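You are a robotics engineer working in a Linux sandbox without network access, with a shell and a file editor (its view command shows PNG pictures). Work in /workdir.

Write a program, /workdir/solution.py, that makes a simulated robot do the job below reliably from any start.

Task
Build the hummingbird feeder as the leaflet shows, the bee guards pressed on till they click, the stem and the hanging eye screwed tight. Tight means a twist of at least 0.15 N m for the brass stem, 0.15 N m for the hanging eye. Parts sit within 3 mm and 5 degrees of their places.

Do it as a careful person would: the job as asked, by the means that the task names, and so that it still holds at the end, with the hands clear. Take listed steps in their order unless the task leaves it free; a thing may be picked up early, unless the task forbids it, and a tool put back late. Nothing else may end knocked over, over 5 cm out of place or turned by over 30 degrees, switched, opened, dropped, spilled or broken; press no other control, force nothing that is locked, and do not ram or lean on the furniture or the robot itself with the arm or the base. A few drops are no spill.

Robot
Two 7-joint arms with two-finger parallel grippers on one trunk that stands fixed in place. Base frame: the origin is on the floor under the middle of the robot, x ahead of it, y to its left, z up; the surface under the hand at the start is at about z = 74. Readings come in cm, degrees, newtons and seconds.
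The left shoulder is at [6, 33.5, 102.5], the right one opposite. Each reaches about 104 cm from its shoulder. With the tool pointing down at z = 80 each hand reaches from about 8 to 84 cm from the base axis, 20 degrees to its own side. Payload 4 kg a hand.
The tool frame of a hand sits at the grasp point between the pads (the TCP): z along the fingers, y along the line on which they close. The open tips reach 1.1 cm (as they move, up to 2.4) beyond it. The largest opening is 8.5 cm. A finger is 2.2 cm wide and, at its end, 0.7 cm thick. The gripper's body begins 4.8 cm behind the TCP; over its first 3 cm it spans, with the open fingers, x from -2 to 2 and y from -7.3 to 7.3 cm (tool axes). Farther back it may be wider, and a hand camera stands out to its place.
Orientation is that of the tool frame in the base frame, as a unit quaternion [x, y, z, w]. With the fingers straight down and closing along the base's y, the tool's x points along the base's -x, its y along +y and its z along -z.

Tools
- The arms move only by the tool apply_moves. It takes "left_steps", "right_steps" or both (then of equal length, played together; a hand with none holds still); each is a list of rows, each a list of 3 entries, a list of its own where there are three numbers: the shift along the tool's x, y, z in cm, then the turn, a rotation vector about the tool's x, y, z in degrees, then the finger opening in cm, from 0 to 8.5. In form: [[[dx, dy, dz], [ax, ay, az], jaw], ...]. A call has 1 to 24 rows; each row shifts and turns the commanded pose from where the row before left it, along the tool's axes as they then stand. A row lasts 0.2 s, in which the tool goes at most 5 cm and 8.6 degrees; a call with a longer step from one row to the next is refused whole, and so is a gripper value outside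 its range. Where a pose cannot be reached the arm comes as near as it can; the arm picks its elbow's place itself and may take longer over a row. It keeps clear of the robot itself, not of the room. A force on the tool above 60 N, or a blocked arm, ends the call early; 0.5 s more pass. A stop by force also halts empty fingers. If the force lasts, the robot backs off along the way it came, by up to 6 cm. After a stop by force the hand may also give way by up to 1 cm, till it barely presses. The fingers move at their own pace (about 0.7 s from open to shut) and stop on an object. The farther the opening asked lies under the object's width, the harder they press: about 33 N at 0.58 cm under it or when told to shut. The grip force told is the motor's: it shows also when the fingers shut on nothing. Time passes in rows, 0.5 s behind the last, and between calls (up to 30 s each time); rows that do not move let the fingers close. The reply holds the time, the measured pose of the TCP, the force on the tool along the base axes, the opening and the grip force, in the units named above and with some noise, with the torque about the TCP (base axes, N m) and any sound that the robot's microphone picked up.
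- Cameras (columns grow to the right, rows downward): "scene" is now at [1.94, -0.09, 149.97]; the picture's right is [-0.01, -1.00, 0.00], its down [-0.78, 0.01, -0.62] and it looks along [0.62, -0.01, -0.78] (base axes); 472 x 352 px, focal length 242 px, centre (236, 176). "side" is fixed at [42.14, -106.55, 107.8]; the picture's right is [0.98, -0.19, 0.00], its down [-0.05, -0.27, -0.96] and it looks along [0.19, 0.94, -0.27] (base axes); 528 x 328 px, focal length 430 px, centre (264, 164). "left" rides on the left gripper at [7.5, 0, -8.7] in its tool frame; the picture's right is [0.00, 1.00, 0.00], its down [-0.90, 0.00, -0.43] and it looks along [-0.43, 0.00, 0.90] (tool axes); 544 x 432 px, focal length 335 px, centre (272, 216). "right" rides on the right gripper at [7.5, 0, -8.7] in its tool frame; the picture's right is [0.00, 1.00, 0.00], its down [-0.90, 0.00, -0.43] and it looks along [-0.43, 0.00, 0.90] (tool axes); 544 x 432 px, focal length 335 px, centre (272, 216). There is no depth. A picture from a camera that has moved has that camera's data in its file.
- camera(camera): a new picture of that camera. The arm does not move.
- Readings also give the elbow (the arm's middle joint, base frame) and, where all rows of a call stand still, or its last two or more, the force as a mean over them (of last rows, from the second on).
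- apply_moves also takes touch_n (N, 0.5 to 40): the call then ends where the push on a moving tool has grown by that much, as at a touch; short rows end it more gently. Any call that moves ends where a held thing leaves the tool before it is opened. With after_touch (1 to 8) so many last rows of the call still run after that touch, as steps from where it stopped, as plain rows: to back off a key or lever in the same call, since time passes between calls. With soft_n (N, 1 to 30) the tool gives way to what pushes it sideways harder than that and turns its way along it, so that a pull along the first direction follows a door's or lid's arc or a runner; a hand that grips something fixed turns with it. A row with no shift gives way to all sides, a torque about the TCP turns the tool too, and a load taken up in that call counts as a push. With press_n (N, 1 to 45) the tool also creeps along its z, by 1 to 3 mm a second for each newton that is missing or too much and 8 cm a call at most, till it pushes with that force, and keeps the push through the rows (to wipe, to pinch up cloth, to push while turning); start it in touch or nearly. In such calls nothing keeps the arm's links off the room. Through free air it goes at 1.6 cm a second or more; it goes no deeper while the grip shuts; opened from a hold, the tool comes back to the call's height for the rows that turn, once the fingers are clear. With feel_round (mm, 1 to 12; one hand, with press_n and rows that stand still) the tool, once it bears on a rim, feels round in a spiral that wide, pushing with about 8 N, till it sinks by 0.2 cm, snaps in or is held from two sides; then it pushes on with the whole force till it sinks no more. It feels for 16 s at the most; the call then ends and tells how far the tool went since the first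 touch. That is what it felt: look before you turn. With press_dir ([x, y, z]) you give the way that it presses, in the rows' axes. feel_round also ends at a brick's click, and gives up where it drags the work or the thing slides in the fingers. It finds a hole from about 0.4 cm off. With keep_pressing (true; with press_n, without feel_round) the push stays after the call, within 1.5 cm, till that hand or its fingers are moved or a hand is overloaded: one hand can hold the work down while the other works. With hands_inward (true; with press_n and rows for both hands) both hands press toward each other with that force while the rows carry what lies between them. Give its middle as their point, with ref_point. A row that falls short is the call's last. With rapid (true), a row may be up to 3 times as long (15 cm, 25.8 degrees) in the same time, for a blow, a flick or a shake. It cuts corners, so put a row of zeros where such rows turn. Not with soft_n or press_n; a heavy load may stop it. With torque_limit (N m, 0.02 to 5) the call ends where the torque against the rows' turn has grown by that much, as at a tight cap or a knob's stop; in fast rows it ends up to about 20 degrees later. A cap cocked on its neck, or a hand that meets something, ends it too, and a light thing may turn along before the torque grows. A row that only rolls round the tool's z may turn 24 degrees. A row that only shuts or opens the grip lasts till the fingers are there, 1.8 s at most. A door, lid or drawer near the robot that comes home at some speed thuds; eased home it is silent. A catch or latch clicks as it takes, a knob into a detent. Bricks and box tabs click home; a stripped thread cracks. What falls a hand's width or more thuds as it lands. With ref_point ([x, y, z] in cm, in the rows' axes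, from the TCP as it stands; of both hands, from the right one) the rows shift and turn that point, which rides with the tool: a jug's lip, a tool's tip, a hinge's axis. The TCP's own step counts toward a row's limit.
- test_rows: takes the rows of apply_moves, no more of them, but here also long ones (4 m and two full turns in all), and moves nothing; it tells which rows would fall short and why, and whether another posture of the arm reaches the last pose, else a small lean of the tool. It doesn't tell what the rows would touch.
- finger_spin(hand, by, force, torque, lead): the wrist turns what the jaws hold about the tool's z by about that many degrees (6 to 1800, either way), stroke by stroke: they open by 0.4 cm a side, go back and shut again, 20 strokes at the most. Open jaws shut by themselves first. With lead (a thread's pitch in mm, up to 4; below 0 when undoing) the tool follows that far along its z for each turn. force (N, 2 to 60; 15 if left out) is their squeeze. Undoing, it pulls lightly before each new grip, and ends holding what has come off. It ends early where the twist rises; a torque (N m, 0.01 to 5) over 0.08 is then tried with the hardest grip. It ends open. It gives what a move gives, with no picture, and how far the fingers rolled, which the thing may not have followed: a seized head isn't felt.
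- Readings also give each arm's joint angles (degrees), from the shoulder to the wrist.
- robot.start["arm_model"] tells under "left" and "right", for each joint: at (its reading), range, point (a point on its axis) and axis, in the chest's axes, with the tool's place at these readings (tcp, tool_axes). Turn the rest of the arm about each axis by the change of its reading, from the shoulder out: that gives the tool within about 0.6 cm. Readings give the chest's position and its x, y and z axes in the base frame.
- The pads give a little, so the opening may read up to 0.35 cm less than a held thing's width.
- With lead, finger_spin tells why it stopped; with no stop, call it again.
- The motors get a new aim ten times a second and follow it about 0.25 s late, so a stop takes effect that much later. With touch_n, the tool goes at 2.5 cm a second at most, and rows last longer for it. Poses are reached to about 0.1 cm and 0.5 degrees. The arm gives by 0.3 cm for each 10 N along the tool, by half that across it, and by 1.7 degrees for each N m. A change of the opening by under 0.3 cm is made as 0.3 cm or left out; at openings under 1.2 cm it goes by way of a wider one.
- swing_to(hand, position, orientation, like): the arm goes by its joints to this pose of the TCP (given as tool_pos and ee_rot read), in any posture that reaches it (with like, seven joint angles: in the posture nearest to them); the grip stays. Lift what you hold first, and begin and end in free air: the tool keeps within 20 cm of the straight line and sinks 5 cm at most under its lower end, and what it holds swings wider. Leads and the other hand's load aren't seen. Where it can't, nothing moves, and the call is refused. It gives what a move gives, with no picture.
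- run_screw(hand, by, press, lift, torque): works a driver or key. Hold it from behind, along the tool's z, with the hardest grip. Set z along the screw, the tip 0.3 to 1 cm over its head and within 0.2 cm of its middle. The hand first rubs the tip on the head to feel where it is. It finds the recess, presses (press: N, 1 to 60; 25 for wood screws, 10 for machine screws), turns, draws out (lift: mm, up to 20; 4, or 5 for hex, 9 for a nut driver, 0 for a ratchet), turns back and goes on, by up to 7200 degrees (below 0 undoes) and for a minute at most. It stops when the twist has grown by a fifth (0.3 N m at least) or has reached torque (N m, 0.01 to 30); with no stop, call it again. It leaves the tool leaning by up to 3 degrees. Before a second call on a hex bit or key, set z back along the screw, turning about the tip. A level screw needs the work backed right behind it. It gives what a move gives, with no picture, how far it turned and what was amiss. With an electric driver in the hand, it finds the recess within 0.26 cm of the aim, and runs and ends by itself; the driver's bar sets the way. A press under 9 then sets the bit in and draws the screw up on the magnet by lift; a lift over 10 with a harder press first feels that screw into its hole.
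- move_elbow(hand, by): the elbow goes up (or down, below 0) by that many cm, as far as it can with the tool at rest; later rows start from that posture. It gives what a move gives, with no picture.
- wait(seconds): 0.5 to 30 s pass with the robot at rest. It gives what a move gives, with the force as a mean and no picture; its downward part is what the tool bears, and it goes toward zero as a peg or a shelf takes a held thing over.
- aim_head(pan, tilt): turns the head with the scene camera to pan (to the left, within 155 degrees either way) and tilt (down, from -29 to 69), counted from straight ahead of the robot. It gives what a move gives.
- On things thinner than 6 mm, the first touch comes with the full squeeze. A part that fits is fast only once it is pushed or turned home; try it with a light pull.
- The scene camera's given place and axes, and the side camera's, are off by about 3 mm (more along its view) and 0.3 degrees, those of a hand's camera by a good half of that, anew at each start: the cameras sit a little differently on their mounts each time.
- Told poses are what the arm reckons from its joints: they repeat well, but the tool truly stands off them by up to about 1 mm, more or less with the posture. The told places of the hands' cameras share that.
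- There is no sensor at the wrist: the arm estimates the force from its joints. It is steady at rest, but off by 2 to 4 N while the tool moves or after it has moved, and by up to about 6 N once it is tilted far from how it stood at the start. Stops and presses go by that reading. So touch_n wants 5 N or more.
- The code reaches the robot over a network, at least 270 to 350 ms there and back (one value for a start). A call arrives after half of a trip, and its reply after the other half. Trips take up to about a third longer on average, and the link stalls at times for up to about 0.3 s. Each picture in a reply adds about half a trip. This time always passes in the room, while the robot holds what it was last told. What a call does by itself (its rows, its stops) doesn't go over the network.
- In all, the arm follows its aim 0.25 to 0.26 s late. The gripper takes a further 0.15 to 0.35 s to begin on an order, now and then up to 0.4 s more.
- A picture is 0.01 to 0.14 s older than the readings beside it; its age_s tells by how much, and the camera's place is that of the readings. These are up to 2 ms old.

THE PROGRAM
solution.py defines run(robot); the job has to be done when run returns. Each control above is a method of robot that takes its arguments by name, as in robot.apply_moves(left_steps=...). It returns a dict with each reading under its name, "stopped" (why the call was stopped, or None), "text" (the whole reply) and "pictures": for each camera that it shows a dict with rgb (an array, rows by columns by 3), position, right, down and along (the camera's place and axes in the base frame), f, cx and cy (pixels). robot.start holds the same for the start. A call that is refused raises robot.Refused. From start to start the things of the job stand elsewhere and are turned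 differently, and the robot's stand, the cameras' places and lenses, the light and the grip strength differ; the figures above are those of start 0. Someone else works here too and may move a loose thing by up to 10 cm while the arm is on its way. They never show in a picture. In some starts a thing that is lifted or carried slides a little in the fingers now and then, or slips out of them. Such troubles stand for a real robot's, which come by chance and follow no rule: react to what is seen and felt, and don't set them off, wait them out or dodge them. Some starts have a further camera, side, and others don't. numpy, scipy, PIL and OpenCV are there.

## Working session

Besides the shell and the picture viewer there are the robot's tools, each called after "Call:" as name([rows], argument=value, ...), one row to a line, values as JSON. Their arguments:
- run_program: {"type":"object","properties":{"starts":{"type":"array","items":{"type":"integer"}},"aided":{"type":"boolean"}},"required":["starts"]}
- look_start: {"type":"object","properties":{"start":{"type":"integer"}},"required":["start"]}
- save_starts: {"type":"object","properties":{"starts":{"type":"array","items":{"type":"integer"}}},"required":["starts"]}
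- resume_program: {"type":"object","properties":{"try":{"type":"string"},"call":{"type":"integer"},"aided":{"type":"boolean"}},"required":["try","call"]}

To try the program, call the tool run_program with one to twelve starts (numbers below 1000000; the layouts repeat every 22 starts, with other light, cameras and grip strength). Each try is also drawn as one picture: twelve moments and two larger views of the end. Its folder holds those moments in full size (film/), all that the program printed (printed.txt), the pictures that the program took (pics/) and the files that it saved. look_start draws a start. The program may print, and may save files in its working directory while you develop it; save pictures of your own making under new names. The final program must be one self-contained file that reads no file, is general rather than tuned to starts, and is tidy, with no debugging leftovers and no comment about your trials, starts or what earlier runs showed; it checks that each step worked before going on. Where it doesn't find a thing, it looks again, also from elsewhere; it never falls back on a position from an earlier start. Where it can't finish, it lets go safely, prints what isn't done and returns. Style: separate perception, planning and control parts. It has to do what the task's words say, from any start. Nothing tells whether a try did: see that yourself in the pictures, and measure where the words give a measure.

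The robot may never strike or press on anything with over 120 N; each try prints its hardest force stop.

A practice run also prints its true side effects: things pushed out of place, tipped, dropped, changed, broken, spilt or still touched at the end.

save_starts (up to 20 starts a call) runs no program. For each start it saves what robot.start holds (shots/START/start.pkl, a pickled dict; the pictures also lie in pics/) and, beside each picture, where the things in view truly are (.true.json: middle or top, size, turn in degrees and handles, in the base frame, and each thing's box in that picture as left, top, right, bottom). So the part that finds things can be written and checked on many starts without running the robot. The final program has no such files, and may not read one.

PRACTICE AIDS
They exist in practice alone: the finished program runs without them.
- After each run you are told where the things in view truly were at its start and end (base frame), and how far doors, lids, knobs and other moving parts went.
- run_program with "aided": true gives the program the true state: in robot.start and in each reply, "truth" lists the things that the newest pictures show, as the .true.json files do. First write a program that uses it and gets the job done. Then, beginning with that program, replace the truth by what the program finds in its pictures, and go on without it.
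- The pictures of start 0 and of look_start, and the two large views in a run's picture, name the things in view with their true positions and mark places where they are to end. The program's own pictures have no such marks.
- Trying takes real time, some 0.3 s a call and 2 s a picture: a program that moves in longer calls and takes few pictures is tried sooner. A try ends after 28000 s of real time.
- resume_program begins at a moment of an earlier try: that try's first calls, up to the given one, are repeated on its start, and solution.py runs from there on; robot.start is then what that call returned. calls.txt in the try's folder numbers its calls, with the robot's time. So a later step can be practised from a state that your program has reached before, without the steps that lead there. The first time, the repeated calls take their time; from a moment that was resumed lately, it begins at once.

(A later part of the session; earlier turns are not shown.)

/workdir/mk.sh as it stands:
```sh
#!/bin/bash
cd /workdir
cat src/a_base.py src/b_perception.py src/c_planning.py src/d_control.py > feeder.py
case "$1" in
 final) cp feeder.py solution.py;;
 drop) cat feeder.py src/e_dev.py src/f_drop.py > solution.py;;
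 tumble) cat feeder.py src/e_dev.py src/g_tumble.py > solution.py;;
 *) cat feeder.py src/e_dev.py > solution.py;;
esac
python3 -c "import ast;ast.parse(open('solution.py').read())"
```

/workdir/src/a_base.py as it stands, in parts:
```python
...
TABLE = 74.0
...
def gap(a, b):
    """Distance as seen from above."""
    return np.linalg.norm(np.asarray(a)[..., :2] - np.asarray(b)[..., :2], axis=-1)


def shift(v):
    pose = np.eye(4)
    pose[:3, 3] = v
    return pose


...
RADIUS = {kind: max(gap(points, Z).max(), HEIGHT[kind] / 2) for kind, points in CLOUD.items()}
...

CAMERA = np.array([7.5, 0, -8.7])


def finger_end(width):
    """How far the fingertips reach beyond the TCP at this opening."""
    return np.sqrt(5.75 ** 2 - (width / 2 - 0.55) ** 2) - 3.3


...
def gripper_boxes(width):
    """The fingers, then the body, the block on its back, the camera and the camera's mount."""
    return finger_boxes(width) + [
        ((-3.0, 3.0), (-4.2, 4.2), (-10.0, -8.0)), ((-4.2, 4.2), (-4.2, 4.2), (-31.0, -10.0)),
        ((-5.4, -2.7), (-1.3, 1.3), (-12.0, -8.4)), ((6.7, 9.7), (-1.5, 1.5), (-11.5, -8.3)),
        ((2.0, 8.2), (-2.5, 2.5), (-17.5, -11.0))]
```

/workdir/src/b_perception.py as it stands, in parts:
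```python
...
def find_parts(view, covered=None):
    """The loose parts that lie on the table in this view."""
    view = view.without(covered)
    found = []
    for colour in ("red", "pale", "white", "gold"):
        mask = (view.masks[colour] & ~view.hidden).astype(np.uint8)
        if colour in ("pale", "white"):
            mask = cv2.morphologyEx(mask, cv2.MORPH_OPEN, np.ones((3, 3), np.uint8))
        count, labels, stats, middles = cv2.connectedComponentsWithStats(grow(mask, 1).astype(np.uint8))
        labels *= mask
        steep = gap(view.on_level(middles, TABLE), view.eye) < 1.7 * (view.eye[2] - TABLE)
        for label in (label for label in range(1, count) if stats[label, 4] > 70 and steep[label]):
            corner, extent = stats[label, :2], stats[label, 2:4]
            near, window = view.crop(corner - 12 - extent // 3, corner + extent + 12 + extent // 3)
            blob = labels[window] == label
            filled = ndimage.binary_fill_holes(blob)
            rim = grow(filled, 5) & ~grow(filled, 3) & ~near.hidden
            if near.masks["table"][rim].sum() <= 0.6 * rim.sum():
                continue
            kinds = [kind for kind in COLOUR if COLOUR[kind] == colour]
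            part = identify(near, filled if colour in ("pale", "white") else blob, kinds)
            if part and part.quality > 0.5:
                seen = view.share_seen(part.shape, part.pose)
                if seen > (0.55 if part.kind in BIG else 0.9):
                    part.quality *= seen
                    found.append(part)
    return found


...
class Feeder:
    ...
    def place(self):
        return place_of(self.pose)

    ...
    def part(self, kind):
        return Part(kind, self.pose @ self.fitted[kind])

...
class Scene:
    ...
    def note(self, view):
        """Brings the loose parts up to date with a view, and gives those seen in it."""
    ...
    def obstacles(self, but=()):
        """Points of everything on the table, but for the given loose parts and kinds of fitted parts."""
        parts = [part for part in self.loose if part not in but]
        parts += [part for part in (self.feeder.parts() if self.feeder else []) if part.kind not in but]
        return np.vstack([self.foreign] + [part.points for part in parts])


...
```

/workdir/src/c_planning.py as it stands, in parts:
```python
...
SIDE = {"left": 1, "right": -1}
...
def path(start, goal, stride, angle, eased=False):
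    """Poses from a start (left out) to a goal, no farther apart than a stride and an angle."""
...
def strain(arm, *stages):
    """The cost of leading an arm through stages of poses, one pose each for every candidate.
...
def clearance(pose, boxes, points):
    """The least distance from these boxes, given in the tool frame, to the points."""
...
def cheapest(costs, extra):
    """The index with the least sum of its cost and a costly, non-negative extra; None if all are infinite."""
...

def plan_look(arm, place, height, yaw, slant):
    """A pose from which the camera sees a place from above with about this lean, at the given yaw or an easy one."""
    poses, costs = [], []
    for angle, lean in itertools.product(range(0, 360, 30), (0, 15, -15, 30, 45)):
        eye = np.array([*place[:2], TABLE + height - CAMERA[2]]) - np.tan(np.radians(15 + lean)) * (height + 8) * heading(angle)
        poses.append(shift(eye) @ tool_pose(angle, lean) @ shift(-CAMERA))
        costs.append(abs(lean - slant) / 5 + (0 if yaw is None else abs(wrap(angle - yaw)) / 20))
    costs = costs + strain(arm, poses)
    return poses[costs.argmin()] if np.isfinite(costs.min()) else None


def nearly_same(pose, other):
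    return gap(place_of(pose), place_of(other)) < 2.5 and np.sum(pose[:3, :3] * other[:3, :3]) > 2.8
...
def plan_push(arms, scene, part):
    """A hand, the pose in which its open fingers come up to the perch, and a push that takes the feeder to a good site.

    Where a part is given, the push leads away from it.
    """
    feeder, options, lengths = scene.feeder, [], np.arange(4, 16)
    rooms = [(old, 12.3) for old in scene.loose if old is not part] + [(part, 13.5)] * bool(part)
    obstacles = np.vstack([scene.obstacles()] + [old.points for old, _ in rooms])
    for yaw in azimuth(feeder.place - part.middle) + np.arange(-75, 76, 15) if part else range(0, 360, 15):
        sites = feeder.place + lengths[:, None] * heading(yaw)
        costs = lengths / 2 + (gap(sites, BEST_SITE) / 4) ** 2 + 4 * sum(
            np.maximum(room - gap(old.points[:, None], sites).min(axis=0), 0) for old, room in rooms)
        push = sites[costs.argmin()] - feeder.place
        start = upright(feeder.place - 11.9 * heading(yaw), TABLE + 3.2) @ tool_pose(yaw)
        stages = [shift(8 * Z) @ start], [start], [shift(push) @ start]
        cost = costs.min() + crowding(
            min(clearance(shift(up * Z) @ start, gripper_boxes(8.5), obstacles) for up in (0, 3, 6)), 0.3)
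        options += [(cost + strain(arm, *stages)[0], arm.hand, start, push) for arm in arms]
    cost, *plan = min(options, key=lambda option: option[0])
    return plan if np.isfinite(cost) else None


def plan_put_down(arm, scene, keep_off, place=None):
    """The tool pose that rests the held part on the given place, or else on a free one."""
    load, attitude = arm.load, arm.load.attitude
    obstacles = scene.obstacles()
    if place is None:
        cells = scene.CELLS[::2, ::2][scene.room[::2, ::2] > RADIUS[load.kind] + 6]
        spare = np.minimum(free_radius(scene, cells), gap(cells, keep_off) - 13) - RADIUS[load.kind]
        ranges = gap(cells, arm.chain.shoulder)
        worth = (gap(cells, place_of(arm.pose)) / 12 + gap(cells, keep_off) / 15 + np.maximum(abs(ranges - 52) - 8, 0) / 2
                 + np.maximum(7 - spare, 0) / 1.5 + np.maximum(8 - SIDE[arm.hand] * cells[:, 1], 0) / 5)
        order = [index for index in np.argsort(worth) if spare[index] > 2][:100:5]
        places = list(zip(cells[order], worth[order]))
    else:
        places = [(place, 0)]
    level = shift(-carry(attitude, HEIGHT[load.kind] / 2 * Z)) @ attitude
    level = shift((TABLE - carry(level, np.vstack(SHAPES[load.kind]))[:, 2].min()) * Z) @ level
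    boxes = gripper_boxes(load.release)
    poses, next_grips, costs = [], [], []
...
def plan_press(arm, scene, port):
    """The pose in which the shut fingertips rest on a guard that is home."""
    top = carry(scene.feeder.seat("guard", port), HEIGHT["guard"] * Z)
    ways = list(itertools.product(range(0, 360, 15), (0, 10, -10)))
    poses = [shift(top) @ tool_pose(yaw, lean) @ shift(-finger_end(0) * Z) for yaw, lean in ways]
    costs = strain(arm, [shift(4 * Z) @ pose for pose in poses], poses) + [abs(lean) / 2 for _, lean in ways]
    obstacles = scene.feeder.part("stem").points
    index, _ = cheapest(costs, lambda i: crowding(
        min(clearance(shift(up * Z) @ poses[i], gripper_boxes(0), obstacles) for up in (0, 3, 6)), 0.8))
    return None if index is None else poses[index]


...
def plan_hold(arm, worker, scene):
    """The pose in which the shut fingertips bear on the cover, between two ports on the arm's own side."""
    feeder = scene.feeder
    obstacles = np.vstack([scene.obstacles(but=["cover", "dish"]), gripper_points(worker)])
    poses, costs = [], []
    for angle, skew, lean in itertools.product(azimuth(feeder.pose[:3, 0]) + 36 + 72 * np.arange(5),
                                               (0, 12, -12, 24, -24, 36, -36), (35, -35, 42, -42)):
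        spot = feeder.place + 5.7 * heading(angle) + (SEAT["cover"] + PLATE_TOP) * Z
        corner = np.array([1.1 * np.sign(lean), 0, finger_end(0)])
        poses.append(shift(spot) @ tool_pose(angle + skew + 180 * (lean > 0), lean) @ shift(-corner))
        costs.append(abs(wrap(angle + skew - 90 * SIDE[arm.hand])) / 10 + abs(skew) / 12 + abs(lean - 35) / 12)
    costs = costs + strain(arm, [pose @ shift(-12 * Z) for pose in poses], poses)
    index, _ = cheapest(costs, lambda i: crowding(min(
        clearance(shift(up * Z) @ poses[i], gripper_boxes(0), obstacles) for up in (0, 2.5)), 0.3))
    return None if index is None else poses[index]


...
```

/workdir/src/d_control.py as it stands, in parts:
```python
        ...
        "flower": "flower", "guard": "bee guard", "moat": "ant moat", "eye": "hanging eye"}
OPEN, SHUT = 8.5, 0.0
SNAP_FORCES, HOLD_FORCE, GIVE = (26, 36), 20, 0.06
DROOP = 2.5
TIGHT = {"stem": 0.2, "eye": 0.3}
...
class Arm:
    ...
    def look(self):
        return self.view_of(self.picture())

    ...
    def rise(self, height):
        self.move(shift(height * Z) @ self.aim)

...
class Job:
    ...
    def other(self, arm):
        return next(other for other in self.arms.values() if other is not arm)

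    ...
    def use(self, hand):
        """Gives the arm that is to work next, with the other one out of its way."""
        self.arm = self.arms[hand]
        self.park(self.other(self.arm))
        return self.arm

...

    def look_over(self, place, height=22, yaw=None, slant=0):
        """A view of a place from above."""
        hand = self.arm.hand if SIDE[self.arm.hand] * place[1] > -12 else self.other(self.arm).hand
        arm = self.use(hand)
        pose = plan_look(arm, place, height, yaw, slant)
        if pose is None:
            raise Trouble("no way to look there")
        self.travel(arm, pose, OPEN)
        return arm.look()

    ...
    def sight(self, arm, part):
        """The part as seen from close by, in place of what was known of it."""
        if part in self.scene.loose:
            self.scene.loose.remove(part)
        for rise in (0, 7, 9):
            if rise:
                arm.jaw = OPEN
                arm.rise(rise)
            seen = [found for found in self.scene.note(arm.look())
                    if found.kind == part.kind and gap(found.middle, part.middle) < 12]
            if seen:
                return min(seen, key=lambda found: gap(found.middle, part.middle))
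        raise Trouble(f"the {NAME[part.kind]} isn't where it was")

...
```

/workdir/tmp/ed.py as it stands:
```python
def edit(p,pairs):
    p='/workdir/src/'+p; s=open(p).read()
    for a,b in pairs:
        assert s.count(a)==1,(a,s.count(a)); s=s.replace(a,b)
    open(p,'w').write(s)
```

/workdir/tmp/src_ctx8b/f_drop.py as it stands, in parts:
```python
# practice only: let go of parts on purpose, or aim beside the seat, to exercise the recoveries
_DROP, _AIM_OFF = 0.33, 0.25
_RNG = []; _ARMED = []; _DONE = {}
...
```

View /workdir/tmp/m.png

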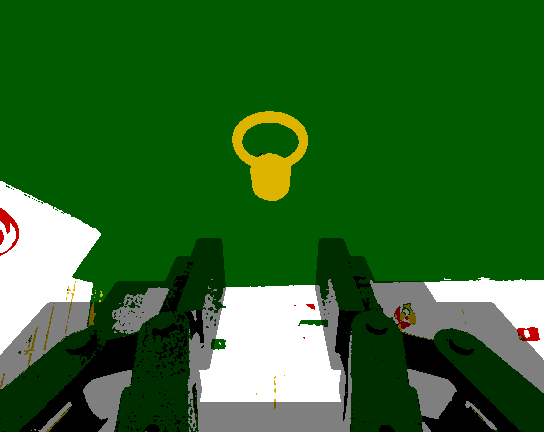

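```bash
cd /workdir; cat > tmp/e6.py <<'E'
import sys; sys.path[:0]=['/workdir/tmp']
from ed import edit
edit('b_perception.py',[('< 1.7 * (view.eye[2] - TABLE)','< 1.6 * (view.eye[2] - TABLE) + 6')])
edit('c_planning.py',[
('def plan_look(arm, place, height, yaw, slant):','def plan_look(arm, scene, place, height, yaw, slant):'),
('''    costs = costs + strain(arm, poses)
    return poses[costs.argmin()] if np.isfinite(costs.min()) else None


def nearly_same''','''    obstacles = scene.obstacles()
    index, _ = cheapest(costs + strain(arm, poses),
                        lambda i: 20 * max(0, 1.5 - clearance(poses[i], gripper_boxes(OPEN), obstacles)))
    return None if index is None else poses[index]


def nearly_same'''),
('gripper_boxes(8.5)','gripper_boxes(OPEN)'),
('min(clearance(shift(up * Z) @ poses[i], gripper_boxes(0), obstacles) for up in (0, 3, 6)), 0.8))','min(clearance(shift(up * Z) @ poses[i], gripper_boxes(SHUT), obstacles) for up in (0, 3, 6)), 0.8))'),
('gripper_boxes(0), obstacles) for up in (0, 2.5)','gripper_boxes(SHUT), obstacles) for up in (0, 2.5)'),
('shift(-finger_end(0) * Z)','shift(-finger_end(SHUT) * Z)'),
('0, finger_end(0)])','0, finger_end(SHUT)])'),
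])
edit('a_base.py',[('CAMERA = np.array([7.5, 0, -8.7])\n','OPEN, SHUT = 8.5, 0.0\nCAMERA = np.array([7.5, 0, -8.7])\n')])
edit('d_control.py',[
('OPEN, SHUT = 8.5, 0.0\n',''),
('''    def look_over(self, place, height=22, yaw=None, slant=0):
        """A view of a place from above."""
        hand = self.arm.hand if SIDE[self.arm.hand] * place[1] > -12 else self.other(self.arm).hand
        arm = self.use(hand)
        pose = plan_look(arm, place, height, yaw, slant)
''','''    def look_over(self, place, height=22, yaw=None, slant=0, arm=None):
        """A view of a place from above, by the given arm or a near one."""
        arm = arm or self.use((self.arm if SIDE[self.arm.hand] * place[1] > -12 else self.other(self.arm)).hand)
        pose = plan_look(arm, self.scene, place, height, yaw, slant)
'''),
('''        for rise in (0, 7, 9):
            if rise:
                arm.jaw = OPEN
                arm.rise(rise)
            seen = [found for found in self.scene.note(arm.look())
                    if found.kind == part.kind and gap(found.middle, part.middle) < 12]
''','''        for height in (None, 13, 24):
            view = self.look_over(part.middle, height + RADIUS[part.kind], arm=arm) if height else arm.look()
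            seen = [found for found in self.scene.note(view)
                    if found.kind == part.kind and gap(found.middle, part.middle) < 12]
'''),
])
E
python3 tmp/e6.py; ./mk.sh; grep -c "sight.rise" runs/028_*/log.txt | tr '\n' ' '; bash tmp/mockall.sh 2>&1 | tail -24 | cut -c1-150
```

```text
runs/028_start21/log.txt:0 runs/028_start30/log.txt:1 runs/028_start31/log.txt:3 runs/028_start32/log.txt:1 runs/028_start33/log.txt:1 runs/028_start34/log.txt:1 runs/028_start35/log.txt:3 runs/028_start36/log.txt:1 runs/028_start37/log.txt:1 runs/028_start38/log.txt:2 runs/028_start39/log.txt:3 runs/028_start40/log.txt:0 0 354 2762 17s [57. -1.] stem:raise40; hold -101/-90; flower:fit15; eye:bring0; eye:raise45; hold -96/-96; OK
1 353 2707 17s [53. -1.] stem:raise40; hold -101/-90; guard:fit15; guard:fit8; eye:bring0; eye:raise45; hold -96/-96; OK
2 354 2738 19s [62.1 -1.2] stem:bring0; stem:raise40; hold -101/-90; guard:fit15; guard:fit15; guard:fit8; guard:fit15; eye:bring0; eye:raise45; hold 
3 343 2710 17s [46. -3.] cover:fit15; stem:raise40; hold -101/-90; flower:fit8; guard:fit8; moat:fit15; eye:raise45; hold -95/-84; OK; swing left
4 363 2825 16s [49.  1.] stem:raise40; hold -101/-90; flower:fit8; guard:fit15; guard:fit15; eye:bring0; eye:raise45; hold -95/-84; OK; swing left
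5 359 2702 17s [50.  5.] cover:fit8; stem:raise40; hold -101/-90; guard:fit15; eye:raise45; hold -95/-84; OK
6 344 2691 17s [45.9  5.1] stem:bring0; stem:raise40; hold -101/-90; guard:fit15; moat:fit15; eye:raise45; hold -95/-84; OK; swing left
7 376 2892 16s [46.  5.] stem:bring19; stem:raise40; hold -101/-90; flower:fit8; flower:fit8; flower:fit15; guard:fit8; moat:fit15; eye:bring0; eye:ra
8 351 2735 17s [49.5 -0.9] stem:bring40; stem:raise40; hold -101/-90; flower:fit15; flower:bring32; eye:raise45; hold -95/-84; OK; swing left
9 345 2729 17s [44.  4.] stem:raise40; dish:fit8; cover:fit8; hold -101/-90; guard:fit8; moat:fit15; eye:raise45; hold -95/-84; OK
10 369 2823 19s [48.  0.] stem:raise40; hold 112/90; flower:fit8; flower:bring24; guard:fit15; guard:bring32; eye:raise45; hold 51/72; OK; swing right
11 366 2849 18s [50. -2.] stem:bring0; stem:raise40; hold -101/-90; flower:fit8; moat:fit15; eye:bring15; eye:raise45; hold -96/-96; OK
12 364 2850 17s [49.  2.] dish:fit8; stem:raise40; hold -101/-90; flower:fit8; guard:bring24; moat:fit15; eye:raise45; hold -95/-84; OK; swing left
13 356 2819 15s [49. -2.] stem:raise40; hold -101/-90; flower:fit15; guard:bring24; guard:fit8; eye:raise45; hold -96/-96; OK
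14 377 2922 16s [41.  3.] stem:bring0; stem:raise40; hold -100/-78; guard:fit15; guard:fit8; guard:bring24; eye:bring0; eye:raise45; hold -95/-84; OK
15 354 2769 17s [50.  0.] stem:bring15; stem:raise40; hold -101/-90; flower:fit8; flower:fit8; eye:raise45; hold -96/-96; OK
16 363 2759 17s [48. -2.] stem:raise40; hold -101/-90; guard:bring24; eye:raise45; hold -96/-96; OK; swing left
17 366 2865 18s [45. -1.] added guard; stem:bring0; stem:raise40; hold -101/-90; flower:fit8; flower:bring32; guard:fit15; moat:fit8; eye:raise45; hol
18 362 2754 17s [54.  6.] stem:bring15; stem:raise40; hold -101/-90; flower:fit15; eye:raise45; hold -96/-96; OK
19 376 2880 18s [43.  6.] stem:bring0; stem:raise40; hold -101/-90; flower:fit8; moat:bring24; eye:raise45; hold -95/-84; OK
20 340 2668 14s [46. -6.] stem:bring0; stem:raise40; hold -101/-90; flower:fit8; moat:fit8; eye:raise45; hold -95/-84; OK; swing left
21 366 2815 19s [50.  0.] stem:bring0; stem:raise40; hold -101/-90; flower:fit15; flower:fit8; moat:bring32; eye:raise45; hold -95/-84; OK
```

```bash
cd /workdir; cp -r src tmp/src_ctx9a; sed -i 's/^_DROP, _AIM_OFF = 0.33, 0.25/_DROP, _AIM_OFF = 0.25, 0.2/' src/f_drop.py; ./mk.sh drop
```

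```text
(no output)
```

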